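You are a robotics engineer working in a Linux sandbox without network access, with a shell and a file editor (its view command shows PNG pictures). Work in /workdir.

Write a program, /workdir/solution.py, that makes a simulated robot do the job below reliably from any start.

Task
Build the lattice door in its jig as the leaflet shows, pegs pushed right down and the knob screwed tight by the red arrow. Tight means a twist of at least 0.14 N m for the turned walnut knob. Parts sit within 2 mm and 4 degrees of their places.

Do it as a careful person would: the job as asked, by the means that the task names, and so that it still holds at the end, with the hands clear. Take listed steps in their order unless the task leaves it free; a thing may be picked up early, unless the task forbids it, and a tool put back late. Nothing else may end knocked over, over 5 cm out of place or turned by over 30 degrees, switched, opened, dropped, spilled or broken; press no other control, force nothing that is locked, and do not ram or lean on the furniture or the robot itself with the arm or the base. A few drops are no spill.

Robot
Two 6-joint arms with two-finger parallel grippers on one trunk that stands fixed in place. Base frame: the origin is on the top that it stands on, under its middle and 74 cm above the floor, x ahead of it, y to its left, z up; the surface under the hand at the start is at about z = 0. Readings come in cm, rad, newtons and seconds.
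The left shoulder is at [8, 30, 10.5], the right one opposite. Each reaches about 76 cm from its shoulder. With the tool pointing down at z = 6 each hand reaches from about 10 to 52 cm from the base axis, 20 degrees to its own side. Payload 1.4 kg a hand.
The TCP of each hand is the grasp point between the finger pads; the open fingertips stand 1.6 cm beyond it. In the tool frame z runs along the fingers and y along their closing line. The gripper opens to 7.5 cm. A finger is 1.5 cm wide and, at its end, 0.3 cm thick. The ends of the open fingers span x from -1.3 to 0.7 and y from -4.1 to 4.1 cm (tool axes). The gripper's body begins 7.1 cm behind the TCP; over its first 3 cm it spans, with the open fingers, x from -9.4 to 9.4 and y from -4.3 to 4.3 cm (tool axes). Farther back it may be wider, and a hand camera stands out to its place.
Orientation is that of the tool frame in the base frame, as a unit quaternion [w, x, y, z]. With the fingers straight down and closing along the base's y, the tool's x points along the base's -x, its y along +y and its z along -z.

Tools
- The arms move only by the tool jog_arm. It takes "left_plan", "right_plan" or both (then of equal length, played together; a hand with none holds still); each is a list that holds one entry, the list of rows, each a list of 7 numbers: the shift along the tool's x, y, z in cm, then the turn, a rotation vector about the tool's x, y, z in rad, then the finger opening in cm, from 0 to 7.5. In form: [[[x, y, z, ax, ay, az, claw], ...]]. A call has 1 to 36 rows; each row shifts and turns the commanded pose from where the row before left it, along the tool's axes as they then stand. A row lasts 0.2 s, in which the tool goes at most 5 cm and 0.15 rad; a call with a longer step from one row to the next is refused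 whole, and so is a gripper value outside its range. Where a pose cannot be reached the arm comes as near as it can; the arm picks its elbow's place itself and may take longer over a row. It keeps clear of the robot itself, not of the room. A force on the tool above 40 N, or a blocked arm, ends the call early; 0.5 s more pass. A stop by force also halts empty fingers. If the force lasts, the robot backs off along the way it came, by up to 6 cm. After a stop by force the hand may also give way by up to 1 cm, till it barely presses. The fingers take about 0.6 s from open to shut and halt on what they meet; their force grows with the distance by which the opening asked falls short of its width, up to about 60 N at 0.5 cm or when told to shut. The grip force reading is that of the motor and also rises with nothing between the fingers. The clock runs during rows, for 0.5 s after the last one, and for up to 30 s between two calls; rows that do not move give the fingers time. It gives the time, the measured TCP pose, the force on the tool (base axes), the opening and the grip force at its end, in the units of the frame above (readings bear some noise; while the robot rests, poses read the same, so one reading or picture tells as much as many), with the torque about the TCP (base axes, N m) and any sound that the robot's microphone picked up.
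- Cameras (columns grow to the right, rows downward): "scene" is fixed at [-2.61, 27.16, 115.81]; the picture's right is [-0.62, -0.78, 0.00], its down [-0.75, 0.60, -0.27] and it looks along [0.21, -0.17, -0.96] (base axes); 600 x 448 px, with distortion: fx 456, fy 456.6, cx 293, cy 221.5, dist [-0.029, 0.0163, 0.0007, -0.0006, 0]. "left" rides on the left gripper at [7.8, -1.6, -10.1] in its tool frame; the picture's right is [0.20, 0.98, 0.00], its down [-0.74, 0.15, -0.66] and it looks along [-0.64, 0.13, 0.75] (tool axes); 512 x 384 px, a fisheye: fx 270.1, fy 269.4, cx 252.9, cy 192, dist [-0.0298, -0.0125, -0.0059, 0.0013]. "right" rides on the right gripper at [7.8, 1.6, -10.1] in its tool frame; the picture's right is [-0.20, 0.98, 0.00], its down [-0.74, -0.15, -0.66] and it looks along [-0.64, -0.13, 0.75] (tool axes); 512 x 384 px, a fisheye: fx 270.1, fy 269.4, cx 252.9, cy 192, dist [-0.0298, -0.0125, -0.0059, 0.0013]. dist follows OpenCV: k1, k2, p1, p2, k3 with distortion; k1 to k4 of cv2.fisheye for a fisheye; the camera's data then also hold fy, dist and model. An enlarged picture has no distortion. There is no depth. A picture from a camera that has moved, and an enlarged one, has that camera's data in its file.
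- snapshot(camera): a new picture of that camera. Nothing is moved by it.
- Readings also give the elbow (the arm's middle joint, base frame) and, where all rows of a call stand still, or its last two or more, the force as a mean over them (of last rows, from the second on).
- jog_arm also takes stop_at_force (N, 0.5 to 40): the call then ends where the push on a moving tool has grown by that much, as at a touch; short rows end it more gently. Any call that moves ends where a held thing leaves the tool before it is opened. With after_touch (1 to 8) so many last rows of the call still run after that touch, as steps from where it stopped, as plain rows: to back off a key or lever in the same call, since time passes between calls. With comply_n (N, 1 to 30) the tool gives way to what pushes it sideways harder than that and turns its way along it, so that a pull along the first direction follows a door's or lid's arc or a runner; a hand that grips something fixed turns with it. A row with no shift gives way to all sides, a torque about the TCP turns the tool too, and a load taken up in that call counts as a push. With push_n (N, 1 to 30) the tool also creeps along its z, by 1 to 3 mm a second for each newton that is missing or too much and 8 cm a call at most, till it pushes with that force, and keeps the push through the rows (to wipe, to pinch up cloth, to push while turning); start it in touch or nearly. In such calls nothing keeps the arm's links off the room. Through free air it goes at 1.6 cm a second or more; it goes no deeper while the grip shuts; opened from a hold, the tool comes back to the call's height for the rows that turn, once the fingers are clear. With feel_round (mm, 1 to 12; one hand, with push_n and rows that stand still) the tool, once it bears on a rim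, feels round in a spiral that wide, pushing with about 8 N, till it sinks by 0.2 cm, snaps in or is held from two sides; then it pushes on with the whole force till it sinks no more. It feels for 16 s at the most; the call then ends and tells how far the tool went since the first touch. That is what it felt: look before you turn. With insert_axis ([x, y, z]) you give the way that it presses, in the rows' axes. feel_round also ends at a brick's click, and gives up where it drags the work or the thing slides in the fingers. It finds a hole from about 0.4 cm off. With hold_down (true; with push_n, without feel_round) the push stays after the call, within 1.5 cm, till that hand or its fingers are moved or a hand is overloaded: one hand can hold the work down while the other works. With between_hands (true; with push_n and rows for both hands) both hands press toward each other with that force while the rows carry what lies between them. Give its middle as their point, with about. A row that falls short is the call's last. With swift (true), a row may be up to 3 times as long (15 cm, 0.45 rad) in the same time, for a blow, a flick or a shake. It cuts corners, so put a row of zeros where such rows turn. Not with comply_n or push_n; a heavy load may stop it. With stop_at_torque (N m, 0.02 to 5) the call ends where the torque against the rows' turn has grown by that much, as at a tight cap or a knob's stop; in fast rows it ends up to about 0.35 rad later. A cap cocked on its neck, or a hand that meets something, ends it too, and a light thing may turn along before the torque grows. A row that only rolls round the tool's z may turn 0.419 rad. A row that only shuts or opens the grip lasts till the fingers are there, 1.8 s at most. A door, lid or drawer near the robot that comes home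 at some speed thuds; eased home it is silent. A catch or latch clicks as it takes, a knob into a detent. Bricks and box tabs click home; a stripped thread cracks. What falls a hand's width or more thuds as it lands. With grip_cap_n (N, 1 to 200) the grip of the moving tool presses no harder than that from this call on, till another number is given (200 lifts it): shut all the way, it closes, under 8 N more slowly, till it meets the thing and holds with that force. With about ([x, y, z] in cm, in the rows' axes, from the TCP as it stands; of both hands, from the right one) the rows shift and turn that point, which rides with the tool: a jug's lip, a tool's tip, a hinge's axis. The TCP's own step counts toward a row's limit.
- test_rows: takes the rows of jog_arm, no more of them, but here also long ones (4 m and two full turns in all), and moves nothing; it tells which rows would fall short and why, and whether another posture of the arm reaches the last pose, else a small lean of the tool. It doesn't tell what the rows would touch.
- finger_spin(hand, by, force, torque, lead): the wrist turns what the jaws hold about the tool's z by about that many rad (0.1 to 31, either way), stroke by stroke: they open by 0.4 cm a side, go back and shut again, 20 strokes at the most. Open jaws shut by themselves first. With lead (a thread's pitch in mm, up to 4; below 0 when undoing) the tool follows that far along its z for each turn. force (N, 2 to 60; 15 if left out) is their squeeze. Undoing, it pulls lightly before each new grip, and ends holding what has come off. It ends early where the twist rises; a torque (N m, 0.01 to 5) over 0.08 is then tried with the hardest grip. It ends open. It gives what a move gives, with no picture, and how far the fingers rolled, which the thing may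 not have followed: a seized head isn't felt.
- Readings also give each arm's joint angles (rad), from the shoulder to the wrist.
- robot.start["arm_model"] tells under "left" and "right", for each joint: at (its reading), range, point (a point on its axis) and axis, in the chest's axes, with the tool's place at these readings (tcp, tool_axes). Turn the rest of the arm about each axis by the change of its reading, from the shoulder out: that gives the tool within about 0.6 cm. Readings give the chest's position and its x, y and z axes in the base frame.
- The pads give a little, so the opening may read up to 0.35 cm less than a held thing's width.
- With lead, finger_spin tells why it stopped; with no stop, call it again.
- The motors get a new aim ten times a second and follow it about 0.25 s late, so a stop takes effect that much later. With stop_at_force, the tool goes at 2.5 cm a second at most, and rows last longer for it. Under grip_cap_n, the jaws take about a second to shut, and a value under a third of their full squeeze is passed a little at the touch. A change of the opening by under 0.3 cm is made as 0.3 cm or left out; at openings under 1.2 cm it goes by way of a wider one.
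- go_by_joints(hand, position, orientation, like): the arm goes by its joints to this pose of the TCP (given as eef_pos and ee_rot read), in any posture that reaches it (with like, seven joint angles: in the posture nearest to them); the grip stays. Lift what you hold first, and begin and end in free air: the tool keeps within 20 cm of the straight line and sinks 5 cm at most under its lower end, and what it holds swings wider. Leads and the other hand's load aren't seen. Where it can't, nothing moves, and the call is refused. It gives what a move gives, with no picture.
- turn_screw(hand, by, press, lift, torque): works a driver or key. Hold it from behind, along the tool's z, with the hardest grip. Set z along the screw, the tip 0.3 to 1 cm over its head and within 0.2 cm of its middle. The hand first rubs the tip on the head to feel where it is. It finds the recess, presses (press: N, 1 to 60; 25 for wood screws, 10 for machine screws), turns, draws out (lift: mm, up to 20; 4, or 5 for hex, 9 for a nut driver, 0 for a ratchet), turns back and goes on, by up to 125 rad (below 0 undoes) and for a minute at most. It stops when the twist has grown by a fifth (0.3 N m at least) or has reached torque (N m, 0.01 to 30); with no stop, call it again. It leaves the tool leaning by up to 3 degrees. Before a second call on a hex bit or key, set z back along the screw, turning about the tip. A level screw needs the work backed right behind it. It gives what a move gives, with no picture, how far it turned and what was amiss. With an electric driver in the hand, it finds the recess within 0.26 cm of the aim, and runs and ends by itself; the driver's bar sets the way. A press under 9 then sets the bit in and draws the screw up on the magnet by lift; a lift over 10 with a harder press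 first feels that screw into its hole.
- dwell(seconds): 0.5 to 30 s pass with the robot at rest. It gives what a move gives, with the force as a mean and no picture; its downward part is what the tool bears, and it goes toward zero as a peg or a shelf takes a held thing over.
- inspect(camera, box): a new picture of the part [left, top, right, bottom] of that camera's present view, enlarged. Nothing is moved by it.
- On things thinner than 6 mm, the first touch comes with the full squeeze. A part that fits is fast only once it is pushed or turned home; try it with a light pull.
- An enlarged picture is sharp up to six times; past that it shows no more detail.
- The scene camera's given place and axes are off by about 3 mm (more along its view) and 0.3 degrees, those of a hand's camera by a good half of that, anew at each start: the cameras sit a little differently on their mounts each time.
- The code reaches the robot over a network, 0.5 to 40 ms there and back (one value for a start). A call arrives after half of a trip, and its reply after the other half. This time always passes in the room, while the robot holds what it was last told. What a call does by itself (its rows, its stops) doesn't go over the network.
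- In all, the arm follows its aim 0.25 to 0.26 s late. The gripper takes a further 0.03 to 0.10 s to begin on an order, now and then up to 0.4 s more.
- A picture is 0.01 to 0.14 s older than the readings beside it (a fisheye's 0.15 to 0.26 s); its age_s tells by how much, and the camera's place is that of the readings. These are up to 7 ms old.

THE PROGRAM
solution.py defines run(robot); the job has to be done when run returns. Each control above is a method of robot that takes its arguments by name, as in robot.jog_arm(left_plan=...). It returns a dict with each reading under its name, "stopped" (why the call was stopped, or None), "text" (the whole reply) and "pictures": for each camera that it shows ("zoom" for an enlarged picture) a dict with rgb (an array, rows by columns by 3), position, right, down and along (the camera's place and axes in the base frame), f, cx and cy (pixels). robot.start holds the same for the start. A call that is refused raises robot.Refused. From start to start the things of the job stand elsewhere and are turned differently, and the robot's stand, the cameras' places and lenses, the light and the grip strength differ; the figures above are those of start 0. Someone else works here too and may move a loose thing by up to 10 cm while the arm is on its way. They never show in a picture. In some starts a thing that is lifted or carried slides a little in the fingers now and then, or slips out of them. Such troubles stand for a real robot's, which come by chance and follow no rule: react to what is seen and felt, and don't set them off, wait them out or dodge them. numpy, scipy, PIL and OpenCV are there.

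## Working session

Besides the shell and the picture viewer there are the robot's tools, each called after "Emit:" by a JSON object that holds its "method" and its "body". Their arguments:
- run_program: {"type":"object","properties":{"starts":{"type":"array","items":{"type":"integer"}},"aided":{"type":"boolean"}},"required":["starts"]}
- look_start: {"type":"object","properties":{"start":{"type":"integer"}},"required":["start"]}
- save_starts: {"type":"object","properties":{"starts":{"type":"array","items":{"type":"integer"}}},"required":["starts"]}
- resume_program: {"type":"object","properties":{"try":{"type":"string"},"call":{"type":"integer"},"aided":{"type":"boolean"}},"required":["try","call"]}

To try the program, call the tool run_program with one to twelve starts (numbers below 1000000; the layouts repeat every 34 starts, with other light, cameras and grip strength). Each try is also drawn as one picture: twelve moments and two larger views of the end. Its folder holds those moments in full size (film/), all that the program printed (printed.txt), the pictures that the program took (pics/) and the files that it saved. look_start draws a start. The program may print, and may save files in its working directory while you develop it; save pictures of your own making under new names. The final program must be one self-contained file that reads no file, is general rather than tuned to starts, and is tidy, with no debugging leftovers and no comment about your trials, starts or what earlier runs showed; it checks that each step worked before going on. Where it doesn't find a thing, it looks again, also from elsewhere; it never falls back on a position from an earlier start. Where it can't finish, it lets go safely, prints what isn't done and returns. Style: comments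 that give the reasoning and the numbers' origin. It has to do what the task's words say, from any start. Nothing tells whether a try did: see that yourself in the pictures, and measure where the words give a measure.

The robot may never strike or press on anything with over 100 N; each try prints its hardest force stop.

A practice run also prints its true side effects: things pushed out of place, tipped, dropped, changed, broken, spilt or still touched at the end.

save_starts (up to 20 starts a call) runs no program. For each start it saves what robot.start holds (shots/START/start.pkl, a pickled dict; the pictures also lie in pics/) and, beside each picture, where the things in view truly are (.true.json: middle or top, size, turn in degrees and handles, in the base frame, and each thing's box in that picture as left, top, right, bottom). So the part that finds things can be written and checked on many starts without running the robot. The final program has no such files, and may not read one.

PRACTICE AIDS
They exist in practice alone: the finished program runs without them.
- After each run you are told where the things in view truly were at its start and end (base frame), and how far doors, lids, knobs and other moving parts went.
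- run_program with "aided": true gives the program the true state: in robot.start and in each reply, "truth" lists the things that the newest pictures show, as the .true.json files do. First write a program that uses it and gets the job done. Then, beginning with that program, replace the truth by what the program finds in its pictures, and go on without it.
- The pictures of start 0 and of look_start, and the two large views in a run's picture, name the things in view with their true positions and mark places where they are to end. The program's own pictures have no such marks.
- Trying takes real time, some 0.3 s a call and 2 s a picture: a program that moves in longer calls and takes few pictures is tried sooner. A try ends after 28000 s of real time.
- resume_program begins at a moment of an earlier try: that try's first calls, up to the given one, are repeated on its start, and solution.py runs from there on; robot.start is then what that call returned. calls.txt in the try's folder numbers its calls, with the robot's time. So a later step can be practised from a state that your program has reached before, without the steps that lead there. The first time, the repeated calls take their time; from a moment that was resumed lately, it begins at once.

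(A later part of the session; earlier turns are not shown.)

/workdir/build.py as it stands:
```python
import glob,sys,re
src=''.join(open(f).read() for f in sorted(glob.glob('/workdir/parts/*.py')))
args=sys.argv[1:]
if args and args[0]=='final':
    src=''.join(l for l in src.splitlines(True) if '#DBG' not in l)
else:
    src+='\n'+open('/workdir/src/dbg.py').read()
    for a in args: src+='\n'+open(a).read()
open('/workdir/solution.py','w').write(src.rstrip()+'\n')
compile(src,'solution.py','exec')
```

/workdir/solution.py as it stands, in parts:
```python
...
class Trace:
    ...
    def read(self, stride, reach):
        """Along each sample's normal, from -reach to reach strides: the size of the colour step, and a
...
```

```bash
cd /workdir; tail -c +29801 parts/50_survey.py; cat parts/60_handling.py parts/70_plan.py
```

```text
# ------------------------------------------------------------------------------- taking and putting down

HOVER = 4.0  # height over a grip from which a hand takes its last look and comes down
SPARES = (2.0, 1.0, 0.55)  # by how much the fingers open wider than a part: amply, or else more narrowly
STEEP = -0.58  # the tool's z has to point down this much, or the palm meets the bench


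def stance(arm, room, kind, where, grip, spare):
    """The tool's pose in which this arm has that grip on a part at this pose, with room to open; or None."""
    tools, options = where @ kind.twins @ grip.tool, []
    for tool in tools[tools[:, 2, 2] < STEEP]:
        q = arm.reach(tool, 0.12)
        above = None if q is None else arm.reach(raised(tool, HOVER), 0.1)
        if above is not None:
            options.append((0.2 * abs(q[5]) - min(slack(q), 0.5), tool, q, above))
    for _, tool, q, above in sorted(options, key=lambda option: option[0]):
        openings = (min(grip.width + share * spare, 7.8) for share in (1.3, 0.6, 0))
        if all(room.clearance(arm.spheres(q, opening, False)) > -0.05 for opening in openings):
            if arm.allowed(q) and arm.allowed(above):
                return tool
    return None


def close_ups(bench, arm, kind, where):
    """A view of the part as far as it lies ahead of the fingers, and for a long part a nearer one too."""
    points = carried(inv(arm.tool) @ where, kind.spheres)[:, :3]
    views = []
    for far in (30, 5)[:1 + (kind.half[0] > 5)]:
        ahead = points[(points[:, 0] > min(-2.5, points[:, 0].max() - 3)) & (points[:, 0] < max(far, points[:, 0].min() + 4))]
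        views.append(bench.view(arm, np.vstack([apply(arm.tool, ahead + 2 * way) for way in (X, Y, -X, -Y)])))
    return views


def ends_show(kind, fit):
    """A part that has been shifted along its length fits its long edges just as well, and maybe a notch too. So
    the outline of each end that is in view has to show."""
    sums = np.zeros((2, 2))
    for trace in fit.traces:
        for k, end in enumerate((-1, 1)):
            lengths = trace.length * trace.outline * (end * kind.shape.rows[trace.row, 0] > kind.half[0] - 0.12)
            sums[k] += lengths @ trace.agreed, lengths.sum()
    log("  ends", np.round(sums[:, 0] / (sums[:, 1] + 1e-9), 2), sums[:, 1].astype(int))  #DBG
    return kind.round or np.all(sums[:, 0] >= 0.1 * (sums[:, 1] - 8))


def sight(bench, arm, thing, doubt):
    """Fit a loose part anew; someone may have moved it. If it has not gone far, it still rests on the same ground,
    so it tells the hand's height too."""
    views = close_ups(bench, arm, thing.kind, thing.pose) + [bench.view(arm) for _ in range(int(thing.kind.half[0] > 5))]
    before = arm.tool  #DBG
    fit = arm.locate(views, [(thing.kind.shape, thing.pose)], bench.bodies(-0.25), looseness(arm, thing, doubt))
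    dump("sight", views[0], fit)  #DBG
    if fit: log("  sight %.2f %d" % (fit.score, fit.support), deg(untwist(inv(thing.pose) @ fit.motion @ thing.pose)), "arm", (arm.tool - before)[:3, 3])  #DBG
    doubted = sum(np.linalg.norm(place - thing.place) < 0.7 for place in bench.misses) > 2  # and found here each time
    if fit is None or gap(fit.motion @ thing.pose, thing.pose)[0] > 1 or not (ends_show(thing.kind, fit) or doubted):
        raise Trouble(f"the {thing.kind.name} is not where it was")
    moved = fit.motion @ thing.pose
    if thing.kind.round:  # its turn about its own axis does not show
        moved[:3, :3] = swung(thing.pose[:3, 2], moved[:3, 2]) @ thing.pose[:3, :3]
    thing.pose = moved


def squared(kind, hold):
    """A hold as the shut pads leave it: the part midway between them, and square to them."""
    axes = hold[:3, :3]
    if kind.round:
        now, then = axes[:, 2], unit(axes[:, 2] * [1, 0, 1])
    else:
        now = axes[:, np.abs(axes[1]).argmax()]
        then = np.sign(now[1]) * Y
    square = pose(1.1 * Z, swung(now, then)) @ pose(-1.1 * Z) @ hold
    return shifted(square, -square[1, 3] * Y)


def measure_hold(bench, arm, views=None, doubt=1.0):
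    """Fit the held part. It may have slid or tipped between the pads, but hardly in any other way."""
    kind, tool = arm.load, arm.tool
    views = views or close_ups(bench, arm, kind, tool @ arm.hold)
    fit = match(views, [(kind.shape, tool @ arm.hold)], tool @ pose(1.1 * Z),
                np.multiply([0.12, 0.04, 0.1, 0.012, 0.03, 0.012], doubt), bench.bodies(-0.03))
    for view in views: dump("hold", view, fit)  #DBG
    hold = inv(tool) @ fit.motion @ tool @ arm.hold
    log("  hold %.2f %d" % (fit.score, fit.support), deg(untwist(pose(-1.1 * Z) @ hold @ inv(arm.hold) @ pose(1.1 * Z))), "sd", fit.covariance is not None and deg(np.sqrt(np.diag(fit.covariance))))  #DBG
    if not fit.sound:
        return False
    arm.hold = hold
    return True


def close_on(bench, arm, thing, grip, grasp, press=0.0):
    """From the hover, come down on a part till the tool has the pose grasp in the part's frame, and shut. With
    press, the hand is aimed that much lower, so that fingertips that should skim the ground surely do."""
    sight(bench, arm, thing, 0.4)
    arm.steer(raised(thing.pose @ grasp, 1.7))
    sight(bench, arm, thing, 0.1)
    for height in (0.6, 0):
        arm.steer(raised(thing.pose @ grasp, height))
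    if gap(arm.tool, thing.pose @ grasp)[0] > 0.5:
        log("  miss", (arm.tool - thing.pose @ grasp)[:3, 3], arm.lag)  #DBG
        raise Trouble(f"the fingers met something beside the {thing.kind.name}")
    arm.settle(thing.pose @ grasp, 0.08, 3)
    log("  grasp miss", deg(untwist(inv(thing.pose @ grasp) @ arm.tool)), "sag", (arm.aim - arm.read)[:3, 3], press)  #DBG
    if press:
        arm.glide([shifted(thing.pose @ grasp, -press * Z)])
    arm.play(opening=0, rest=2, grip_cap_n=200)
    width = (grip.after or grip).width
    log("  width", arm.width, width, arm.reply[arm.name + "_finger_force"])  #DBG
    # The pads give, so the opening reads a little under the part's width.
    if not max(0.15, width - 0.4) < arm.width < width + 0.1:
        arm.play(opening=grip.width + SPARES[1], rest=2)
        raise Trouble(f"the fingers did not get the {thing.kind.name} squarely")
    arm.load, arm.hold = thing.kind, squared(thing.kind, inv(arm.tool) @ thing.pose)


def take(bench, arm, thing, grip, spare):
    """Pick a loose part up, and learn how it sits in the fingers. If that fails, its place needs a look."""
    kind = thing.kind
    tool = stance(arm, bench.room(arm, thing, parked=True), kind, thing.pose, grip, spare)
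    tips, underside = ((spheres @ [0, 0, 1, -1]).min() for spheres in (
        carried(tool, hand_spheres(grip.width + spare)), carried(thing.pose, kind.spheres)))
    bench.misses.append(thing.place)
    bench.travel(arm, raised(tool, HOVER), grip.width + spare)
    bench.loose.remove(thing)
    bench.hints.append(thing.place)
    close_on(bench, arm, thing, grip, inv(thing.pose) @ tool, 0.3 * (tips < underside + 0.15 and kind is not KNOB))
    arm.rise(HOVER + 0.5)
    if not (measure_hold(bench, arm, doubt=1 + 2 * bool(grip.after)) or measure_hold(bench, arm, doubt=3) or kind is PEG):
        raise Trouble(f"the {kind.name} is not to be seen in the fingers")
    bench.hints.pop()
    bench.misses.pop()


def let_go(arm, spare):
    """Open the fingers and draw them out."""
    arm.load = arm.hold = None
    arm.play(opening=arm.width + spare + 0.1, rest=2)
    arm.rise(HOVER + 0.5)


def carry_over(bench, arm, grip, where, height=HOVER):
    """Carry the held part to above this pose, which it then has in place of any twin."""
    kind = arm.load
    tool = stance(arm, bench.room(arm, parked=True), kind, where, grip, SPARES[2])
    if tool is None:
        raise Trouble(f"there is no room to put the {kind.name} down")
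    arm.hold = min(arm.hold @ kind.twins, key=lambda hold: gap(tool @ hold, where)[1])
    bench.travel(arm, shifted(where, height * Z) @ inv(arm.hold))


def set_down(bench, arm, grip, where):
    """Put the held part on the mat. The arm is soft, so aiming 0.2 cm too low just makes sure of the touch."""
    carry_over(bench, arm, grip, where)
    measure_hold(bench, arm, doubt=1.5)
    for height in (1.5, 0.4, -0.2):
        arm.steer(shifted(where, height * Z) @ inv(arm.hold))
    log("  set down", deg(untwist(inv(where) @ arm.tool @ arm.hold)))  #DBG
    bench.loose.append(Thing(arm.load, shifted(where, (arm.tool @ arm.hold - where)[:3, 3] * [1, 1, 0])))
    let_go(arm, SPARES[0])


def hand_over(bench, giver, held, where, grip):
    """Let the other hand take the held part over in the air, with that grip."""
    kind, taker = giver.load, bench.other(giver)
    carry_over(bench, giver, held, where, 0)
    measure_hold(bench, giver, doubt=1.5)
    thing, room = Thing(kind, giver.tool @ giver.hold), bench.room(taker)
    room.spheres = giver.spheres(giver.q, loaded=False) + [0, 0, 0, 0.2]
    tool = stance(taker, room, kind, thing.pose, grip, SPARES[0])
    if tool is None:
        raise Trouble(f"the {kind.name} has slid too far to be handed over")
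    taker.swing(bench.route(taker, inverse(taker.base, taker.aim_for(raised(tool, HOVER))), bench.room(taker)), grip.width + SPARES[0])
    close_on(bench, taker, thing, grip, inv(thing.pose) @ tool)
    let_go(giver, SPARES[0])
    bench.park(giver)
    if not measure_hold(bench, taker, doubt=2):
        raise Trouble(f"the {kind.name} is not to be seen in the fingers")


# ------------------------------------------------------------------------------------------------ planning

# One carry: an arm takes the part with a grip, opening by a spare, and leaves it at a target (None: its slot).
# With a relay, which is a pose in the air and a grip, the other hand takes the part over on the way.
Carry = collections.namedtuple("Carry", "cost arm grip spare target relay", defaults=(None, None, None))


def slot_pose(bench, slot):
    """Where a part has to go so as to meet the earlier parts as they lie: a least-squares shift and turn."""
    rows, values = list(np.diag([0.05, 0.05, 0.5])), [0, 0, 0]
    for guide, x, y, axes in slot.guides:
        point = np.array([x, y, BOARD + 1.2])
        moved = apply(inv(bench.jig) @ bench.placed[guide].pose @ inv(guide.pose), point) - point
        lever = np.cross(Z, point - slot.pose[:3, 3])
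        for k in map("xy".index, axes):
            rows.append([k == 0, k == 1, lever[k]])
            values.append(moved[k])
    x, y, turn = np.linalg.lstsq(np.array(rows, float), values, rcond=None)[0]
    return bench.jig @ pose(slot.pose[:3, 3] + (x, y, 0), rot(turn * Z) @ slot.pose[:3, :3])


def ways_to_take(bench, thing):
    """All the grips that either arm can have on a loose part, the best first. After setbacks, chance has a
    say, so that the same mistake is not made again and again."""
    found, missed = [], sum(np.linalg.norm(place - thing.place) < 2 for place in bench.misses)
    for grips in (thing.kind.grips, thing.kind.last_resorts):
        for arm in bench.arms if missed > 1 or all(carry.cost > 3.5 for carry in found) else ():
            room = bench.room(arm, thing, parked=True)
            for grip in grips:
                tools = ((spare, stance(arm, room, thing.kind, thing.pose, grip, spare)) for spare in SPARES)
                spare, tool = next((pair for pair in tools if pair[1] is not None), (0, None))
                if spare:
                    # The hand comes down up to 0.2 cm off, so it is better to have that much room on all sides.
                    tight = -room.clearance(carried(tool, hand_spheres(grip.width + spare)) + [0, 0, 0.25, 0.25])
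                    cost = grip.cost + SPARES.index(spare) ** 2 + 10 * max(tight - 0.03, 0) + missed
                    found.append(Carry(cost + bench.rng.uniform(0, 0.6) * min(bench.setbacks, 4), arm, grip, spare))
    return sorted(found, key=lambda carry: carry.cost)


def ways_to_fit(bench, slot, without):
    """All the grips with which either arm can put a part in its slot, the best first, once a loose part is gone.
    They come from above, and to be spun, the knob has to stand right on the tool's axis."""
    found, where = [], slot_pose(bench, slot)
    grips = [grip for grip in slot.kind.grips if grip.tool[2, 2] < (-0.999 if slot.kind is KNOB else -0.8)]
    for arm in bench.arms:
        room = bench.room(arm, without, parked=True)
        across = 0.06 * max(0, 3 - arm.side * where[1, 3])  # on the other hand's side, that hand cannot look on
        found += [Carry(grip.cost + across, arm, grip) for grip in grips
                  if stance(arm, room, slot.kind, where, grip, SPARES[1]) is not None]
    return sorted(found, key=lambda carry: carry.cost)


def free_places(bench, thing, rest, arms, margin):
    """Poses in this rest on the bare mat, with a margin free all round; those handiest for the arms first."""
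    kind, room = thing.kind, bench.room(arms[0], thing, parked=True)
    room.halves[0] = 0  # the mat itself is no obstacle
    spots = bench_map(bench, margin + 0.5).points * [1, 1, 0]
    away = np.max([np.abs(np.linalg.norm(spots - arm.foot * [1, 1, 0], axis=1) - 33) for arm in arms], axis=0)
    for spot in spots[np.argsort(away + 0.02 * np.linalg.norm(spots - thing.place, axis=1))[:np.sum(away < 20)]]:
        for yaw in np.arange(1 if kind.round and abs(rest[2, 2]) > 0.9 else 16) * math.pi / 8:
            where = pose(spot, rot(yaw * Z)) @ rest
            spheres = carried(where, kind.spheres) + [0, 0, 0, margin]
            on_bench = np.all(np.abs(apply(inv(bench.jig), spheres[:, :3])[:, :2]) < np.array([27, BENCH_Y[1] - 6]))
            if on_bench and room.clearance(spheres) > 0:
                yield where


def suits(kind, rest, grip):
    """Whether the hand comes from above and clears the mat when it has this grip on a part in this rest."""
    tools = rest @ kind.twins @ (grip.after or grip).tool
    tool = tools[tools[:, 2, 2].argmin()]
    return tool[2, 2] < STEEP and (carried(tool, hand_spheres(grip.width)) @ [0, 0, 1, -1]).min() > -0.05


def by_way_of_mat(bench, thing, rest, firsts, seconds, effort):
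    """The best carry with one of the first grips to a free place, from which one of the second grips can take
    the part on. With more effort, more grips and tighter places are tried."""
    kind, rooms = thing.kind, {arm: bench.room(arm, thing, parked=True) for arm in bench.arms}
    options = []
    for arms in itertools.product(bench.arms, repeat=2):
        lists = [list(itertools.islice((c for c in carries if c.arm is arm and suits(kind, rest, c.grip)), 4 * effort))
                 for arm, carries in zip(arms, (firsts, seconds))]
        places = free_places(bench, thing, rest, arms, 2.5 if effort == 1 else 1.3) if all(lists) else ()
        for where in itertools.islice(places, 150 * effort):
            ends = (next((c for c in carries if stance(c.arm, rooms[c.arm], kind, where, c.grip.after or c.grip, SPARES[0])
                          is not None), None) for carries in lists)
            ends = list(itertools.takewhile(bool, ends))
            if len(ends) == 2:
                options.append(ends[0]._replace(cost=1.5 + 0.3 * ends[0].cost + ends[1].cost, target=where))
                break
    return min(options, key=lambda carry: carry.cost, default=None)


def meeting(bench, thing, carry):
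    """A relay in which the other hand gets a long part a quarter turn nearer to its top. The part is rolled
    by 45 degrees, so that each hand comes from its own side."""
    kind, giver, taker, held = thing.kind, carry.arm, bench.other(carry.arm), carry.grip.after or carry.grip
    rooms, options = [bench.room(arm, thing, parked=True) for arm in (giver, taker)], []
    grips = [grip for grip in kind.grips if abs(grip.tool[0, 2]) < 0.01
             and kind.turns_left(pose(axes=DOWN) @ inv(grip.tool)) == kind.turns_left(thing.pose) - 1]
    for x, yaw, roll in itertools.product((30, 36), np.arange(12) * math.pi / 6, (-math.pi / 4, math.pi / 4)):
        where = pose((x, 0, 13), rot(yaw * Z) @ rot(roll * X)) @ kind.rest_of(thing.pose)
        first = stance(giver, rooms[0], kind, where, held, SPARES[0])
        if first is not None and giver.side * first[1, 2] < -0.4:
            rooms[1].spheres = giver.spheres(giver.reach(first), held.width, False) + [0, 0, 0, 0.6]
            for grip in grips:
                second = stance(taker, rooms[1], kind, where, grip, SPARES[0])
                if second is not None:
                    ease = min(slack(arm.reach(tool @ pose(-back * Z), -1)) for back in (0, HOVER + 1)
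                               for arm, tool in ((giver, first), (taker, second)))
                    options += [(grip.cost - 3 * ease, where, grip)] * bool(ease > 0.1)
                    break
    return min(options, key=lambda option: option[0], default=())[1:]


def any_way(bench, kind):
    return [Carry(grip.cost, arm, grip) for grip in kind.grips for arm in bench.arms]


def detour(bench, thing, takes, fits, effort):
    """A carry that leaves a part handier for its slot, and a quarter turn nearer to upright if it is not."""
    kind, turns, anyhow = thing.kind, thing.kind.turns_left(thing.pose), any_way(bench, thing.kind)
    onward = fits if turns < 2 else anyhow
    for rest in (rest for rest in kind.rests if kind.turns_left(rest) == max(turns - 1, 0)):
        if kind.round or not turns:
            carry = by_way_of_mat(bench, thing, rest, takes, onward, effort)
            if carry or not turns:
                return carry
            anyhow = [carry for carry in anyhow if suits(kind, rest, carry.grip)]
            break
        for carry in takes[:12 * effort]:
            relay = meeting(bench, thing, carry)
            last = relay and by_way_of_mat(bench, thing, rest, [Carry(0, bench.other(carry.arm), relay[1])], onward, effort)
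            if last:
                return carry._replace(cost=carry.cost + last.cost, target=last.target, relay=relay)
    # It cannot be turned from where it lies, so it is first brought to a better place.
    return by_way_of_mat(bench, thing, kind.rest_of(thing.pose), takes, anyhow, effort) if effort > 1 else None


def plan(bench, things, slot, effort):
    """The best next carry that brings one of these parts on its way to a slot, and that part; or nothing."""
    takes, fits = {thing: ways_to_take(bench, thing) for thing in things}, ways_to_fit(bench, slot, things[0] if len(things) == 1 else None)
    extra = {(carry.arm, id(carry.grip)): carry.cost - carry.grip.cost for carry in fits}
    options = [(carry._replace(cost=carry.cost + extra[carry.arm, id(carry.grip)]), thing)
               for thing in things for carry in takes[thing] if (carry.arm, id(carry.grip)) in extra]
    for thing in sorted(filter(takes.get, things), key=lambda thing: takes[thing][0].cost + 3 * slot.kind.turns_left(thing.pose)):
        if fits and all(carry.target is None and carry.cost > fits[0].cost + 1.5 for carry, _ in options):
            carry = detour(bench, thing, takes[thing], fits, effort)
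            options += [(carry, thing)] if carry else []
    return min(options, key=lambda option: option[0].cost, default=())
```

```bash
cd /workdir; cat parts/80_fitting.py parts/85_knob.py
```

```text
# ------------------------------------------------------------------------------------------------- fitting

# The play of the joints is less than the arms' stick and slip, so each part is led in by touch, as by hand. It
# comes down with one end raised (lift), leaning (roll) and set back (along, across), till its lowest corner is
# below the height at which it has to fit between others (entry) by sink. It slides till that corner meets the
# walls, is laid level and righted along them, and then goes down. The frame has walls on one side only; a stile
# could wander 0.3 cm from them, so it is held against them (bias, in N) till it is let go.
Lead = collections.namedtuple("Lead", "entry sink lift roll along across sides bias", defaults=(0,))
STILE_LEAD = Lead(0.54, 0.54, 0.9, 0, 0.3, 0.1, (-1,), 2)
BAR_LEAD = Lead(1.2, 0.17, 0.5, 0.35, 0.25, 0.22, (1, -1))
LEADS = {STUDDED: STILE_LEAD, PLAIN: STILE_LEAD, RAIL: Lead(0.8, 0.8, 1.15, 0, 0.3, 0.14, (1,)),
         PEG: Lead(1.6, 0.15, 0, 0.3, 0, 0.3, (1, -1)), LONG: BAR_LEAD, SHORT: BAR_LEAD,
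         BRACE: Lead(1.2, 0.4, 0.7, 0, 0.35, 0, (1,)), KNOB: Lead(0.8, 0, 0, 0, 0, 0, (1,))}


def door(bench):
    return [(JIG, bench.jig)] + [(thing.kind.shape, thing.pose) for thing in bench.placed.values()]


def refit(bench, views, slots, doubt=0.05):
    """Fit parts of the door anew, within its plane."""
    for slot in slots:
        thing = bench.placed[slot]
        others = [(JIG, bench.jig, -0.03)] + [(t.kind.shape, t.pose, -0.01) for t in bench.placed.values() if t is not thing]
        fit = match(views, [(thing.kind.shape, thing.pose)], thing.pose,
                    [doubt, doubt, 1e-3, 1e-4, 1e-4, 1e-4 if thing.kind.round else doubt / thing.kind.half[0]], others)
        if fit.score > 0.12:
            thing.pose = fit.motion @ thing.pose
        if slot is list(bench.placed)[-1] or fit.score < 0.3 or gap(fit.motion, np.eye(4))[1] > 0.003: log("  refit %s %.2f %d" % (thing.kind.name, fit.score, fit.support), 10 * deg(untwist(inv(bench.jig @ slot.pose) @ thing.pose))[[0, 1, 5]] * [1, 1, 0.1], fit.covariance is not None and 10 * np.sqrt(np.diag(fit.covariance))[:2])  #DBG


def review(bench, arm, slot, where, turn=0.0):
    """Look at the newest part from aslant (from a side that is turned by turn) and from above, and learn how the
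    door's parts now lie. Returns the part's pose, if it shows, and the views from above."""
    kind, corners = slot.kind, apply(bench.jig, [(a * 11, b * 13.5, BOARD) for a, b in CORNERS])
    points = carried(where, kind.spheres)[:, :3]
    points, newest = np.vstack([points + 2.5 * way for way in (X, Y, -X, -Y)]), [(kind.shape, where, 0.3)]
    slants = [where[:3, :3] @ rot(turn * Z) @ rot(slant * X) @ Z for slant in (-0.7, 0.7)]
    choices = [c for distance in (19, 25, 32) for side in slants for c in bench.vantages(arm, points, distance, side)[:4]]
    aslant = [bench.view(arm, points)] if bench.go_to_one(arm, choices) else []
    if aslant and not arm.locate(aslant + [bench.view(arm)], door(bench), newest):
        aslant = []
    if not any(bench.go_to_one(arm, bench.vantages(arm, corners, distance + 3 * abs(turn))) for distance in (25, 30, 35)):
        return None, []
    views = [bench.view(arm, np.vstack([corner, blend(pose(corner), bench.jig, 1.08)[:3, 3] + BOARD * Z,
                                        (corner + corners) / 2])) for corner in corners]
    if not arm.locate(views, [(JIG, bench.jig)], bench.bodies(0.1)[1:] + newest):
        return None, []
    refit(bench, views, bench.placed)
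    tilt = 0.1 / max(kind.half[0], 2.5)
    fit = match(aslant + views, [(kind.shape, where)], where, [0.08, 0.08, 0.2, 0.03, tilt, tilt / 2], bench.bodies(-0.02))
    ends = apply(where, np.outer((-1, 1), kind.half * X))  #DBG
    log("  review %.2f %d" % (fit.score, fit.support), len(aslant), np.round(10 * (apply(fit.motion, ends) - ends), 1).tolist())  #DBG
    for view in aslant: dump("review", view, fit)  #DBG
    return (fit.motion @ where if fit.sound else None), views


def confirm(bench, arm, slot):
    """Book the newest part as home if one of three reviews finds it there: its ends within 0.19 cm of their places
    and no more than 0.15 cm too high. Otherwise it counts as loose again."""
    kind, ends, seen = slot.kind, np.outer((-1, 1), slot.kind.half * X), None
    for turn in (0, 0.8, -0.8):
        where = slot_pose(bench, slot)
        found, views = review(bench, arm, slot, where, turn)
        if found is not None:
            seen, misses = found, apply(found, ends) - apply(where, ends)
            if np.abs(misses[:, :2]).max() < 0.19 and misses[:, 2].max() < 0.15:
                bench.placed[slot] = Thing(kind, where)
                return refit(bench, views, [slot])
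    if seen is not None:
        bench.loose.append(Thing(kind, seen))
    raise Trouble(f"the {kind.name} is not home")


def watch(bench, arm, where, leaning):
    """A hand's camera hardly sees how high the ends of a part in its own fingers are. So the other hand goes
    to look on from the side, clear of the part's way: from here, by a leaning pose, to its place."""
    other, kind = bench.other(arm), arm.load
    postures = (arm.reach(part @ inv(arm.hold), -1) for part in (shifted(where, 5 * Z), leaning, where))
    here, lean, home = (arm.spheres(arm.q if q is None else q) for q in postures)
    points = apply(where, np.outer((-1, -0.7, 0, 0.7, 1), kind.half * X) + Z)
    abeam, choices = (arm.tool if kind.round else where)[:3, 1], []  # the fingers' closing line
    for distance in (22, 28, 35, 42):
        for tool, q in bench.vantages(other, points, distance + 0.4 * kind.half[0]):
            eye = apply(tool, other.mount[:3, 3])
            sight = unit(eye - points[2])
            hidden = shaded(eye, points, np.vstack([home[home[:, 3] > 1.5], other.trunk(q)])).mean()
            if abs(sight @ abeam) > 0.3 and sight[2] > 0.45 and hidden < 0.5:
                cost = distance / 25 - 3 * min(abs(sight @ abeam), 0.65) - sight[2] + 3 * hidden + framing(other, tool, points)
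                choices.append((cost, tool, q))
    choices.sort(key=lambda choice: choice[0])
    return bench.go_to_one(other, [choice[1:] for choice in choices], np.vstack([here, lean, home]))


def side_view(bench, arm, kind, where):
    """The watching hand's view of a part over the door, with that hand's place put right by the door."""
    points = carried(where, kind.spheres)[:, :3]
    view = bench.view(arm, np.vstack([points + 3.5 * way for way in (X, Y, -X, -Y)]))
    before = arm.tool  #DBG
    fit = arm.locate([view, bench.view(arm, apply(bench.jig, JIG.rows[:, :3]))], door(bench), [(kind.shape, where, 0.15)])
    log("  side", fit and "%.2f %d" % (fit.score, fit.support), (arm.tool - before)[:3, 3], "eye", unit(view.camera[:3, 3] - where[:3, 3]) @ where[:3, :3])  #DBG
    dump("side", view, fit)  #DBG
    return [view] if fit else []


def align(bench, arm, watched):
    """Over the door, learn where the hand truly is and how the part sits in it."""
    kind = arm.load
    views = close_ups(bench, arm, kind, arm.tool @ arm.hold)
    held, before = [(kind.shape, arm.tool @ arm.hold, 0.1)], arm.tool
    fit = arm.locate(views + [bench.view(arm)], door(bench), held)
    log("  align", fit and "%.2f %d" % (fit.score, fit.support), (arm.tool - before)[:3, 3], fit and deg(np.sqrt(np.diag(fit.covariance))))  #DBG
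    dump("align", views[0], fit)  #DBG
    beside = side_view(bench, bench.other(arm), kind, arm.tool @ arm.hold) if watched else []
    if beside:
        measure_hold(bench, arm, beside, [2, 0.3, 2, 0.3, 1.5, 0.3])
    return fit is not None and measure_hold(bench, arm, views + beside, [0.5, 1, 0.3, 1, 0.1, 1])


class Guide:
    """Moves a held part about its place. Its state tells how the leading corner is shifted (along, across, height)
    and the part turned about it (lift, roll, swerve), and how hard it pushes (forth, aside, down) and where
    (spot: 1 at the leading end, -1 at the other). Forth and aside are toward the walls."""

    def __init__(self, arm, where, end, side):
        self.arm, self.where, self.signs, kind = arm, where, np.array([end, side, 1]), arm.load
        self.corner = kind.half * [0 if kind.round else end, side * (kind is not BRACE), -1]
        self.length = 2 * kind.half[0]
        self.state = dict.fromkeys("along across height lift roll swerve forth aside down spot".split(), 0.0)

    def tool(self, along, across, height, lift, roll, swerve, **_):
        end, side, _ = self.signs
        axes = rot(-end * side * swerve / self.length * Z) @ rot(end * lift / self.length * Y) @ rot(-side * roll * X)
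        return self.where @ pose(self.corner + self.signs * (along, across, height), axes) @ pose(-self.corner) @ inv(self.arm.hold)

    def push(self, forth, aside, down, spot, **_):
        return apply(self.arm.hold, self.corner * [spot, 1, 1]), self.where[:3, :3] @ (self.signs * (forth, aside, -down))

    def steer(self, **changes):
        self.state.update(changes)
        self.arm.steer(self.tool(**self.state))

    def go(self, *legs):
        """Each leg is a number of rows and the changes that are made evenly over them."""
        states = []
        for rows, changes in legs:
            states += [{key: value + k / rows * (changes.get(key, value) - value) for key, value in self.state.items()}
                       for k in range(1, rows + 1)]
            self.state = states[-1]
        self.arm.glide([self.tool(**state) for state in states], [self.push(**state) for state in states])
        self.tell()  #DBG

    def tell(self, tag=""):  #DBG
        now = inv(self.where) @ self.arm.tool @ self.arm.hold  #DBG
        log("   %-5s" % tag, np.round(10 * (apply(now, self.corner) - self.corner) * self.signs, 1), "far", np.round(10 * (apply(now, self.corner * [-1, 1, 1]) - self.corner * [-1, 1, 1]) * self.signs, 1)[1:], "roll %.1f" % np.degrees(rotvec(now[:3, :3])[0]))  #DBG

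    def offset(self):
        """How far the part's middle is from home, along and across."""
        return ((inv(self.where) @ self.arm.tool @ self.arm.hold)[:3, 3] * self.signs)[:2]

    def height(self):
        """How far the higher end is from home."""
        ends = np.outer((1, -1), self.corner * X)
        return (apply(inv(self.where) @ self.arm.tool @ self.arm.hold, ends) - ends)[:, 2].max()


def lead_in(bench, guide, lead, watched):
    """One try at bringing a part home. Wood slides on wood at about half the force that presses it."""
    arm, kind = guide.arm, guide.arm.load
    guide.steer(height=lead.entry + 1.5)
    align(bench, arm, watched)
    guide.steer(along=-lead.along, across=-lead.across, lift=lead.lift, roll=lead.roll, spot=1, height=lead.entry + 1.2,
                swerve=-0.25 * lead.across * bool(lead.lift))
    guide.steer(height=lead.entry + 0.7)
    align(bench, arm, False)
    guide.steer(height=lead.entry + 0.3)
    guide.tell("above")  #DBG
    guide.go((3, dict(height=lead.entry - lead.sink)), (2, dict(down=1.2 * (kind is not BRACE))))
    if lead.lift:
        # On its slope, a leaning corner runs to the wall by itself; the far end must not follow it over the rim.
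        beside = dict(across=-0.04, swerve=-lead.across) if lead.roll else {}
        guide.go((6, dict(along=0, forth=2.8 if lead.roll else 2, **beside)))
        guide.go((5, dict(lift=0, spot=0, down=2, forth=1.5)))
    if lead.across:
        guide.go((5, dict(across=0, swerve=0, aside=1.5 if lead.roll else 3, forth=0.7 * guide.state["forth"])))
    else:
        guide.go((1, dict(spot=-1, down=1.5)), (3, dict(swerve=0.15)), (6, dict(swerve=-0.15)), (3, dict(swerve=0, spot=0)))
    if lead.roll:
        guide.go((8, dict(roll=0, down=2.5, forth=0.5 * guide.state["forth"], aside=1)))
    guide.go((2, dict(forth=0, aside=lead.bias, down=3)), (3, dict(height=min(guide.state["height"], max(guide.height() - 0.3, 0)))))
    for k in range(8):
        if guide.height() < 0.45 or not lead.roll:
            align(bench, arm, watched)
            guide.tell("seen")  #DBG
        height = guide.height()
        if height < 0.15 or height > lead.entry - 0.25 and k > (0 if lead.roll else 1):
            break
        # Rock it all round, and the most toward its place.
        pushes = np.clip(-15 * guide.offset(), -3, 3) + (2 + 0.5 * k) * np.array([(-1, 0), (0, -1), (1, 0), (0, 1)])
        guide.go((1, dict(height=max(height - 0.2, 0))), *[(3, dict(forth=a, aside=b)) for a, b in (*pushes, (0, lead.bias))])
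    return guide.height() < (0.15 if watched else 0.3)


def press_in(bench, arm, where, lead, side, watched):
    """Lead a part in, from either end in turn, and press it home."""
    for attempt in range(6):
        guide = Guide(arm, where, (1, -1)[attempt % 2], side)
        log("  attempt", attempt, guide.signs, deg(arm.lag))  #DBG
        if lead_in(bench, guide, lead, watched):
            guide.go((3, dict(height=0, down=10 if arm.load is PEG else 5)), (2, {}), (3, dict(down=0.5)))
            return
        guide.go((2, dict(forth=0, aside=0, down=0)), (5, dict(height=lead.entry + 1.5)))
        if watched and "other arm" in arm.reply["text"]:
            bench.park(bench.other(arm))
            watched = False
    raise Trouble(f"the {arm.load.name} does not go in")


def insert(bench, arm, slot, grip):
    kind, where, lead = slot.kind, slot_pose(bench, slot), LEADS[slot.kind]
    carry_over(bench, arm, grip, where)
    if kind.round:
        arm.hold = arm.hold @ turned(heading(arm.hold[1, :3]) * Z - math.pi / 2 * Z)
        where = where @ turned(heading((inv(where) @ arm.tool @ arm.hold)[:3, 0]) * Z)
    leaning = {side: where @ pose((lead.entry + 1) * Z) @ turned(-side * lead.roll * X) for side in lead.sides}
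    side = max(leaning, key=lambda s: slack(arm.reach(leaning[s] @ inv(arm.hold), -1)))
    watched = watch(bench, arm, where, leaning[side])
    log("  watched", watched)  #DBG
    if kind is KNOB:
        return start_thread(bench, arm, where, watched)
    press_in(bench, arm, where, lead, side, watched)
    bench.hints.append(where[:3, 3])
    let_go(arm, SPARES[1])
    confirm(bench, arm, slot)
    bench.hints.pop()


# ------------------------------------------------------------------------------------------------ the knob

# The knob is turned by the wrist, stroke by stroke. The pads slip on it at about 0.01 N m for each newton of grip,
# so a gentle grip cannot harm a thread that binds, and a firm one gives twice the 0.14 N m that is asked.
GENTLE, FIRM = 10, 26
TIGHT = 0.22  # the twist that has to be felt beyond that of the free knob, well clear of the reading's noise
STARTED = 0.6  # how far the knob has to go down once its thread meets the stud's; a turn is 0.1 cm


def sweep(bench, arm, knob, where, hold):
    """The angles, in steps of 0.1 rad, between which the hand can be turned clockwise about the knob's axis."""
    room = bench.room(arm, knob)

    def free(angle):
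        q = arm.reach(where @ turned(angle * Z) @ inv(hold), 0.15)
        return q is not None and room.clearance(arm.spheres(q, 5, False)) > 0.2 and arm.allowed(q)

    return [max(itertools.takewhile(free, way * 0.1 * np.arange(40)), key=abs, default=0.0) for way in (1, -1)]


def turn_about(arm, where, hold, angles, down=0.0):
    """Turn the hand about the knob's axis from one angle to another, pressing down. Returns the twist then felt."""
    angles = np.linspace(*angles, 1 + math.ceil(abs(angles[1] - angles[0]) / 0.13))
    arm.glide([where @ turned(angle * Z) @ inv(hold) for angle in angles], [(hold[:3, 3], -down * Z)] * len(angles))
    return arm.reply[arm.name + "_ft_torque"][2]


def start_thread(bench, arm, where, watched):
    """Set the knob on its stud, where it sinks 0.2 cm below the stud's top, and give it a first turn. From then
    on it must not be lifted, as the door would come along."""
    entry = LEADS[KNOB].entry
    for attempt in range(6):
        guide = Guide(arm, where, 1, 1)
        for height in (1.2, 0.4):
            guide.steer(height=entry + height)
            align(bench, arm, watched)
        guide.state.update(height=entry + 0.25)
        arm.settle(guide.tool(**guide.state), 0.04, 6)
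        guide.tell("above")  #DBG
        pushes = (1 + 0.4 * attempt) * np.array([(1, 0), (0, 1), (-1, 0), (0, -1), (0, 0)])
        guide.go((3, dict(height=STARTED)), (2, dict(down=2.5)), *[(2, dict(forth=a, aside=b)) for a, b in pushes])
        align(bench, arm, watched)
        guide.tell("seen")  #DBG
        if guide.height() < (entry + STARTED) / 2 and np.linalg.norm(guide.offset()) < 0.2:
            break
        guide.go((2, dict(down=0)), (4, dict(height=entry + 1.2)))
    else:
        raise Trouble("the knob does not go on its stud")
    bench.park(bench.other(arm))
    knob, hold, arm.load, arm.hold = Thing(KNOB, shifted(where, STARTED * Z)), arm.hold, None, None
    bench.loose.append(knob)
    arm.play(grip_cap_n=GENTLE)
    turn_about(arm, knob.pose, hold, (0, sweep(bench, arm, knob, knob.pose, hold)[1]), 2.5)
    let_go(arm, SPARES[0])


def knob_height(bench, arm, where, height):
    """Learn where the hand is, and measure how high the knob stands over its place, if it shows there."""
    where = shifted(where, height * Z)
    views = close_ups(bench, arm, KNOB, where) + [bench.view(arm)]
    before = arm.tool  #DBG
    arm.locate(views, door(bench), [(KNOB.shape, where, 0.2)])
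    fit = match(views[:1], [(KNOB.shape, where)], where, [0.04, 0.04, 0.15, 0.003, 0.003, 1e-4], bench.bodies(-0.02))
    log("  knob %.2f %d" % (fit.score, fit.support), (fit.motion @ where - where)[:3, 3] + height * Z, "arm", (arm.tool - before)[:3, 3])  #DBG
    dump("knob", views[0], fit)  #DBG
    return height + (fit.motion @ where - where)[2, 3] if fit.sound else None


def screw_home(bench, slot, knob):
    """Run the knob down its stud with a gentle grip, and once it is seen to be down, turn it with a firm one till
    the twist has been felt three times. The twist swings as the pads slip, so it is read every 0.25 rad."""
    where, ways = slot_pose(bench, slot), ways_to_fit(bench, slot, knob)
    if not ways:
        raise Trouble("there is no room to turn the knob")
    _, arm, grip, *_ = ways[bench.setbacks // 2 % len(ways)]
    bench.park(bench.other(arm))
    hold = inv(stance(arm, bench.room(arm, knob, parked=True), KNOB, where, grip, SPARES[1])) @ where
    first, last = sweep(bench, arm, knob, where, hold)
    log("  sweep", arm.name, first, last)  #DBG
    bench.travel(arm, shifted(where @ turned(first * Z) @ inv(hold), HOVER * Z), 5)
    bench.loose.remove(knob)
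    bench.hints.append(knob.place)
    height, free, felt, firm = np.clip(knob.place[2] - where[2, 3], 0, STARTED), [], 0, FIRM
    for _ in range(round(90 / max(first - last, 1))):  # over twice the turns that it takes
        height = knob_height(bench, arm, where, height)
        if height is None:
            raise Trouble("the knob is not on its stud")
        here = shifted(where, max(height, 0) * Z)
        arm.steer(here @ turned(first * Z) @ inv(hold))
        arm.settle(here @ turned(first * Z) @ inv(hold), 0.06, 3)
        arm.play(opening=0, grip_cap_n=GENTLE if height > 0.1 else firm)
        if abs(arm.width - 2 * KNOB.half[0] + 0.1) > 0.3:
            raise Trouble("the fingers did not get the knob")
        if height > 0.1:
            free.append(turn_about(arm, here, hold, (first, last), 2))
            log("  free", free[-1], arm.width, arm.reply[arm.name + "_finger_force"])  #DBG
        else:
            angles = np.linspace(first, last, 1 + math.ceil((first - last) / 0.25))
            twists = (turn_about(arm, here, hold, pair, 1) - np.median(free or 0.05) for pair in zip(angles, angles[1:]))
            twists = (log("  twist %.2f" % t, arm.reply[arm.name + "_finger_force"]) or t for t in twists)  #DBG
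            felt += len(list(itertools.islice((twist for twist in twists if twist > TIGHT), 3 - felt)))
            firm += 6 * (height < 0.04)
        arm.play(opening=5)
        if felt == 3:
            arm.rise(HOVER)
            confirm(bench, arm, slot)
            return bench.hints.pop()
        turn_about(arm, here, hold, (last, first))
    raise Trouble("the knob does not come tight")
```

```bash
cd /workdir; cat parts/90_job.py src/dbg.py; cat lg.sh lg2.sh
```

```text
# ------------------------------------------------------------------------------------------------- the job

def on_jig(bench, thing):
    places = apply(inv(bench.jig) @ thing.pose, thing.kind.spheres[:, :3])
    return np.any(np.all(np.abs(places[:, :2]) < (STOP_X, STOP_Y), axis=1))


def choose(bench, slots):
    """The best carry toward one of these slots, with its part and its slot. What lies on the jig is in the way,
    so it goes first."""
    kind, first = slots[0].kind, bench.setbacks // 3 % len(slots)
    strays = [thing for thing in bench.loose if on_jig(bench, thing)]
    for thing in (thing for thing in strays if thing.kind is not kind):
        carry = by_way_of_mat(bench, thing, thing.kind.rest_of(thing.pose), ways_to_take(bench, thing), any_way(bench, thing.kind), 4)
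        if carry:
            return carry, thing, None
    things = [thing for thing in bench.loose if thing.kind is kind]
    for some in [[thing] for thing in things if thing in strays and len(things) > 1] + [things]:
        for effort, slot in itertools.product((1, 4), slots[first:] + slots[:first]):
            best = plan(bench, some, slot, effort)
            if best:
                return *best, slot
    bench.loose = [thing for thing in bench.loose if thing.kind is not kind]
    survey(bench)
    raise Trouble(f"no {kind.name} was to be had")


def advance(bench, slots):
    """Bring a part one carry nearer to one of these slots, or screw the knob home if it stands on its stud."""
    for thing in bench.loose:
        if thing.kind is slots[0].kind is KNOB and gap(thing.pose, slot_pose(bench, slots[0]))[0] < 1.1 and thing.pose[2, 2] > 0.95:
            return screw_home(bench, slots[0], thing)
    (_, arm, grip, spare, target, relay), thing, slot = choose(bench, slots)
    log("CARRY", thing.kind.name, arm.name, "cost %.1f" % _, face(thing), thing.place, None if target is None else target[:3, 3], "RELAY" * bool(relay), "spare", spare, "resort" * all(grip is not g for g in thing.kind.grips), "cant" * bool(grip.after))  #DBG
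    take(bench, arm, thing, grip, spare)
    grip = grip.after or grip
    if relay:
        hand_over(bench, arm, grip, *relay)
        arm, grip = bench.other(arm), relay[1]
    if target is None:
        insert(bench, arm, slot, grip)
    else:
        set_down(bench, arm, grip, target)


def places_aside(bench, arm):
    """Grips and poses with which the held part can go down on the mat, as near to upright as its hold allows."""
    thing, room = Thing(arm.load, arm.tool @ arm.hold), bench.room(arm, parked=True)
    for rest in sorted(thing.kind.rests, key=thing.kind.turns_left):
        grip = Grip(0, inv(rest) @ pose(0.4 * Z) @ rest @ inv(arm.hold), arm.width)  # the tips may stick out below it
        for where in itertools.islice(free_places(bench, thing, rest, [arm], 2), 400 * suits(thing.kind, rest, grip)):
            if stance(arm, room, thing.kind, where, grip, SPARES[0]) is not None:
                yield grip, where


def put_aside(bench, arm, tries):
    """Put the held part down, to be looked at and taken anew: on the mat, or if that fails, right where it is."""
    choices = list(itertools.islice(places_aside(bench, arm), 1 + 5 * tries)) if tries < 3 else []
    if choices:
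        set_down(bench, arm, *choices[-1])
        bench.hints.append(bench.loose.pop().place)
    else:
        spheres = carried(arm.tool @ arm.hold, arm.load.spheres)
        drop = (spheres[:, 2] - spheres[:, 3] - bench.room(arm).heights(spheres[:, :3])).min()
        bench.hints.append(arm.tool[:3, 3])
        arm.move(shifted(arm.tool, -max(drop, 0) * Z), 0.5)
        let_go(arm, SPARES[1])


def clear_hands(bench, tries):
    """After trouble: draw both hands out, the empty one first, and put down what is held."""
    for arm in sorted(bench.arms, key=lambda arm: bool(arm.load)):
        arm.took(arm.robot.dwell(seconds=0.5))
        if arm.load and arm.width < 0.15:
            bench.hints.append(arm.tool[:3, 3])
            arm.load = arm.hold = None
        if not arm.load and arm.opening == 0:
            arm.play(opening=arm.width + SPARES[1], rest=2)
        if arm.tool[2, 3] < 8 or gap(arm.tool, bench.other(arm).tool)[0] < 6 and not arm.load:
            arm.rise(HOVER + 1)
    for arm in bench.arms:
        if arm.load:
            put_aside(bench, arm, tries)


def persist(bench, action, *arguments, tries=4):
    """Do something, and after any trouble, clear the hands and do it anew."""
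    failures = 0  # to clear the hands
    for attempt in range(tries):
        try:
            if attempt:
                failures += 1
                clear_hands(bench, failures - 1)
                failures = 0
            return action(bench, *arguments)
        except (Trouble, bench.robot.Refused) as trouble:
            log("TROUBLE", trouble)  #DBG
            bench.setbacks += 1
            if attempt == tries - 1:
                raise


def fit_one(bench, slots):
    """Fill one of these slots. A part may need a few carries, to be turned over or brought nearer."""
    for _ in range(10):
        VIEWS.clear()  #DBG
        while bench.hints:
            look_round(bench, bench.hints.pop())
        advance(bench, slots)
        if any(slot in bench.placed for slot in slots):
            return
    raise Trouble(f"the {slots[0].kind.name} does not get to its place")


def build(bench):
    """Work through the leaflet."""
    for step in STEPS:
        checkpoint(bench, step[0].kind.name)  #DBG
        while slots := [slot for slot in step if slot not in bench.placed]:
            bench.setbacks = 0
            persist(bench, fit_one, slots, tries=12)


def withdraw(bench):
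    clear_hands(bench, 0)
    for arm in bench.arms:
        bench.park(arm)


def run(robot):
    robot = Counted(robot)  #DBG
    bench = Bench(robot)
    try:
        first = persist(bench, find_jig, tries=2)
        for arm in (first, bench.other(first)):
            persist(bench, set_up, arm)
        while bench.surveys < 3 and max(lacking(bench).values()) > 0:
            persist(bench, survey)
        save("scan.pkl", views=[pack(v) for v in VIEWS], scan=bench.scan, jig=bench.jig, tray=bench.tray, leaflet=bench.leaflet)  #DBG
        build(bench)
        print("The door is built.")
    except (Trouble, robot.Refused) as trouble:
        left = collections.Counter(slot.kind.name for step in STEPS for slot in step if slot not in bench.placed)
        print(f"Stopped, as {trouble}. Not fitted:", ", ".join(f"{count} x {name}" for name, count in left.items()))
    try:
        persist(bench, withdraw, tries=6)
    except (Trouble, robot.Refused) as trouble:
        print(f"The arms are not parked, as {trouble}.")
import pickle, time
from PIL import Image
np.set_printoptions(precision=3,suppress=True,linewidth=200)
def draw(view,traces=(),k=1,gain=1.3):
    im=cv2.resize(np.clip(view.rgb*float(gain),0,255).astype(np.uint8),None,fx=k,fy=k,interpolation=cv2.INTER_CUBIC)
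    for t in traces:
        if t.view is not view: continue
        ag=getattr(t,'agreed',np.ones(len(t.pixels)))
        for p,a in zip(t.pixels,ag):
            cv2.circle(im,tuple(int(round(x)) for x in ((p+.5)*k-.5)*16),16,(0,255,0) if a>.3 else (255,255,0) if a>.1 else (255,0,0),-1,cv2.LINE_AA,4)
    return im
_n=[0]
def dump(tag,view,*fits):
    if tag in NODUMP: return
    _n[0]+=1
    Image.fromarray(draw(view,[t for f in fits if f for t in f.traces])).save('d%04d_%s.jpg'%(_n[0],tag),quality=88)
def deg(six): return np.r_[six[:3],np.degrees(six[3:])]

VIEWS=[]
def keep_view(arm,view):
    view.arm=arm.name;view.number=len(VIEWS);view.q=arm.q;view.width=arm.width;VIEWS.append(view)
def pack(v):
    return dict(rgb=v.rgb,f=v.f,cx=v.centre[0],cy=v.centre[1],camera=v.camera,pal=(v.palette.offset,v.palette.gain,v.palette.doubt),balls=v.balls,
      blockers=[(1 if s is FINGERS[1] else -1 if s is FINGERS[-1] else 0,w,m) for s,w,m in v.blockers if s in (FINGERS[1],FINGERS[-1],PALM)],arm=v.arm,q=v.q,width=v.width,seed=tuple(getattr(v,'seed',())))
def unpack(d):
    p=Palette();p.offset,p.gain,p.doubt=d['pal']
    v=View(d,d['camera'],p,[(FINGERS[k] if k else PALM,w,m) for k,w,m in d['blockers']]);v.balls=d['balls'];v.arm=d['arm'];v.q=d['q'];v.width=d['width'];v.seed=d.get('seed');return v
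def save(name,**k): pickle.dump(k,open(name,'wb'))
_log=[None]
def log(*a):
    if _log[0] is None: _log[0]=open('log.txt','w');_log.append(time.time())
    print('%4d'%(time.time()-_log[1]),*a,file=_log[0],flush=True)

class Counted:
    def __init__(s,robot,n=0,limit=2700): watchdog(limit);s.r=robot;s.n=n;s.start=robot.start;s.Refused=robot.Refused
    def __getattr__(s,k):
        f=getattr(s.r,k)
        def g(**a):
            s.n+=1;return f(**a)
        return g
def _ids(robot):
    o={'robot':robot,'Bench':Bench,'Arm':Arm,'Thing':Thing,'Palette':Palette}
    for i,k in enumerate(KINDS): o['k%d'%i]=k
    for i,k in enumerate(s for st in STEPS for s in st): o['s%d'%i]=k
    return o
def checkpoint(bench,tag):
    robot=bench.arms[0].robot;ids={id(v):k for k,v in _ids(robot).items()}
    class P(pickle.Pickler):
        def persistent_id(s,o): return ids.get(id(o))
    for a in bench.arms: a.reply={k:v for k,v in a.reply.items() if k!='pictures'}
    with open('cp_%d.pkl'%robot.n,'wb') as f: P(f).dump(bench)
    log('CHECKPOINT',robot.n,tag)
def restore(robot,path):
    ids=_ids(robot)
    class U(pickle.Unpickler):
        def persistent_load(s,k): return ids[k]
    if robot is not None: robot.n=int(path.split('_')[-1][:-4])
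    return U(open(path,'rb')).load()
def face(t):
    up=t.pose[2,:3];k=np.abs(up).argmax();return ('+' if up[k]>0 else '-')+'xyz'[k]
def inventory(bench):
    log([sum(t.kind is k for t in bench.loose) for k in KINDS],' '.join('%s%s(%.0f,%.0f,%.1f)'%(t.kind.name[:3],face(t),*t.place) for t in bench.loose))
NODUMP=('align','spot','mount','side')
import signal, threading, os, sys
def watchdog(seconds):
    def boom(*a): raise SystemExit('watchdog')
    try: signal.signal(signal.SIGALRM,boom);signal.alarm(seconds)
    except ValueError: pass
    t=threading.Timer(seconds+20,lambda:os._exit(3));t.daemon=True;t.start()
#!/bin/bash
# lg.sh run [extra exclude regex]
cat runs/$1*/log.txt | grep -v "sight\|width\|  hold\|grasp miss\|align\|^ *[0-9]* cal\|^ *[0-9]* id\|round\|${2:-zzzz}" | sed 's/  */ /g;s/\[ /[/g;s/ \]/]/g' | cut -c1-${W:-150}
#!/bin/bash
# lg2.sh run start-regex include-regex n
awk "/$2/{f=1} f" runs/$1*/log.txt | grep "$3" | sed 's/  */ /g;s/\[ /[/g;s/ \]/]/g;s/ sd .*//' | cut -c1-${W:-130} | head -${4:-80}
```

```bash
cd /workdir; cat > src/names.py <<'EOF'
import ast,builtins,symtable,sys
src=open('/workdir/solution.py').read()
top=symtable.symtable(src,'s','exec')
glob={s.get_name() for s in top.get_symbols() if s.is_assigned() or s.is_imported() or s.is_namespace()}
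used=set()
def walk(t):
    for s in t.get_symbols():
        if s.is_referenced(): used.add(s.get_name())
        if s.is_global() and s.is_referenced() and s.get_name() not in glob and not hasattr(builtins,s.get_name()): print('undefined',s.get_name(),'in',t.get_name())
    for c in t.get_children(): walk(c)
walk(top)
print('unused globals',glob-used)
tree=ast.parse(src)
attrs={n.attr for n in ast.walk(tree) if isinstance(n,ast.Attribute) and isinstance(n.ctx,ast.Load)}
stored={n.attr for n in ast.walk(tree) if isinstance(n,ast.Attribute) and isinstance(n.ctx,ast.Store)}
meths={f.name for c in ast.walk(tree) if isinstance(c,ast.ClassDef) for f in c.body if isinstance(f,ast.FunctionDef)}
print('unused attrs',stored-attrs,'unused methods',meths-attrs)
for f in ast.walk(tree):
    if isinstance(f,ast.FunctionDef):
        st={n.id for n in ast.walk(f) if isinstance(n,ast.Name) and isinstance(n.ctx,ast.Store)}|{a.arg for a in f.args.args}
        ld={n.id for n in ast.walk(f) if isinstance(n,ast.Name) and isinstance(n.ctx,ast.Load)}
        if st-ld-{'_','self'}: print('unused in',f.name,st-ld)
print('lines',len(src.splitlines()),'long',sum(len(l)>120 for l in src.splitlines()),max(map(len,src.splitlines())))
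EOF
python3 build.py final && python3 src/names.py; python3 build.py; cat src/t27.py; (time timeout 280 python3 src/t27.py) 2>&1 | tail -20
```

```text
import json,sys
exec(open('/workdir/solution.py').read())
import os; os.chdir('/workdir/tmp')
for n in ('044','047','050','054'):
    d=json.load(open('/workdir/runs/034_start22/pics/%s_zoom.json'%n)); d['rgb']=np.array(Image.open('/workdir/runs/034_start22/pics/%s_zoom.png'%n).convert('RGB'))
    v=View(d,camera_pose(d),Palette())
    eye=v.camera[:3,3]
    c,j=Map(np.eye(4), eye - 55, eye + 55, 0.6, 1.4).find_plate([v], (6.9, 9.4), -1)
    print(n,eye,c,j is not None and deg(untwist(j)))
    m=Map(np.eye(4),(5,-15),(65,55),0.15,1.4); rgb,seen=m.blend([v],lambda view,rgb,_:rgb)
    Image.fromarray(np.clip(rgb*1.4,0,255).astype(np.uint8)[::-1,::-1]).save('map%s.png'%n)
044 [30.94 12.05 28.67] 0.33058473467826843 [34.14 26.65  0.    0.    0.   33.75]
047 [30.49 10.47 33.79] 0.36490917205810547 [34.89 26.27  0.    0.    0.   22.5 ]
050 [24.92  4.85 37.73] 0.3527725636959076 [ 35.92  27.25   0.     0.     0.   -33.75]
054 [31.18 13.46 25.39] 0.33656930923461914 [ 33.78  31.06   0.     0.     0.   -33.75]

real	0m2.700s
user	0m3.058s
sys	0m0.152sTraceback (most recent call last):
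  File "/workdir/build.py", line 10, in <module>
    compile(src,'solution.py','exec')
    ~~~~~~~^^^^^^^^^^^^^^^^^^^^^^^^^^
  File "solution.py", line 902
    if reply["stopped"] or "out of reach" in reply["text"]:
    ^^
IndentationError: expected an indented block after 'if' statement on line 901
```

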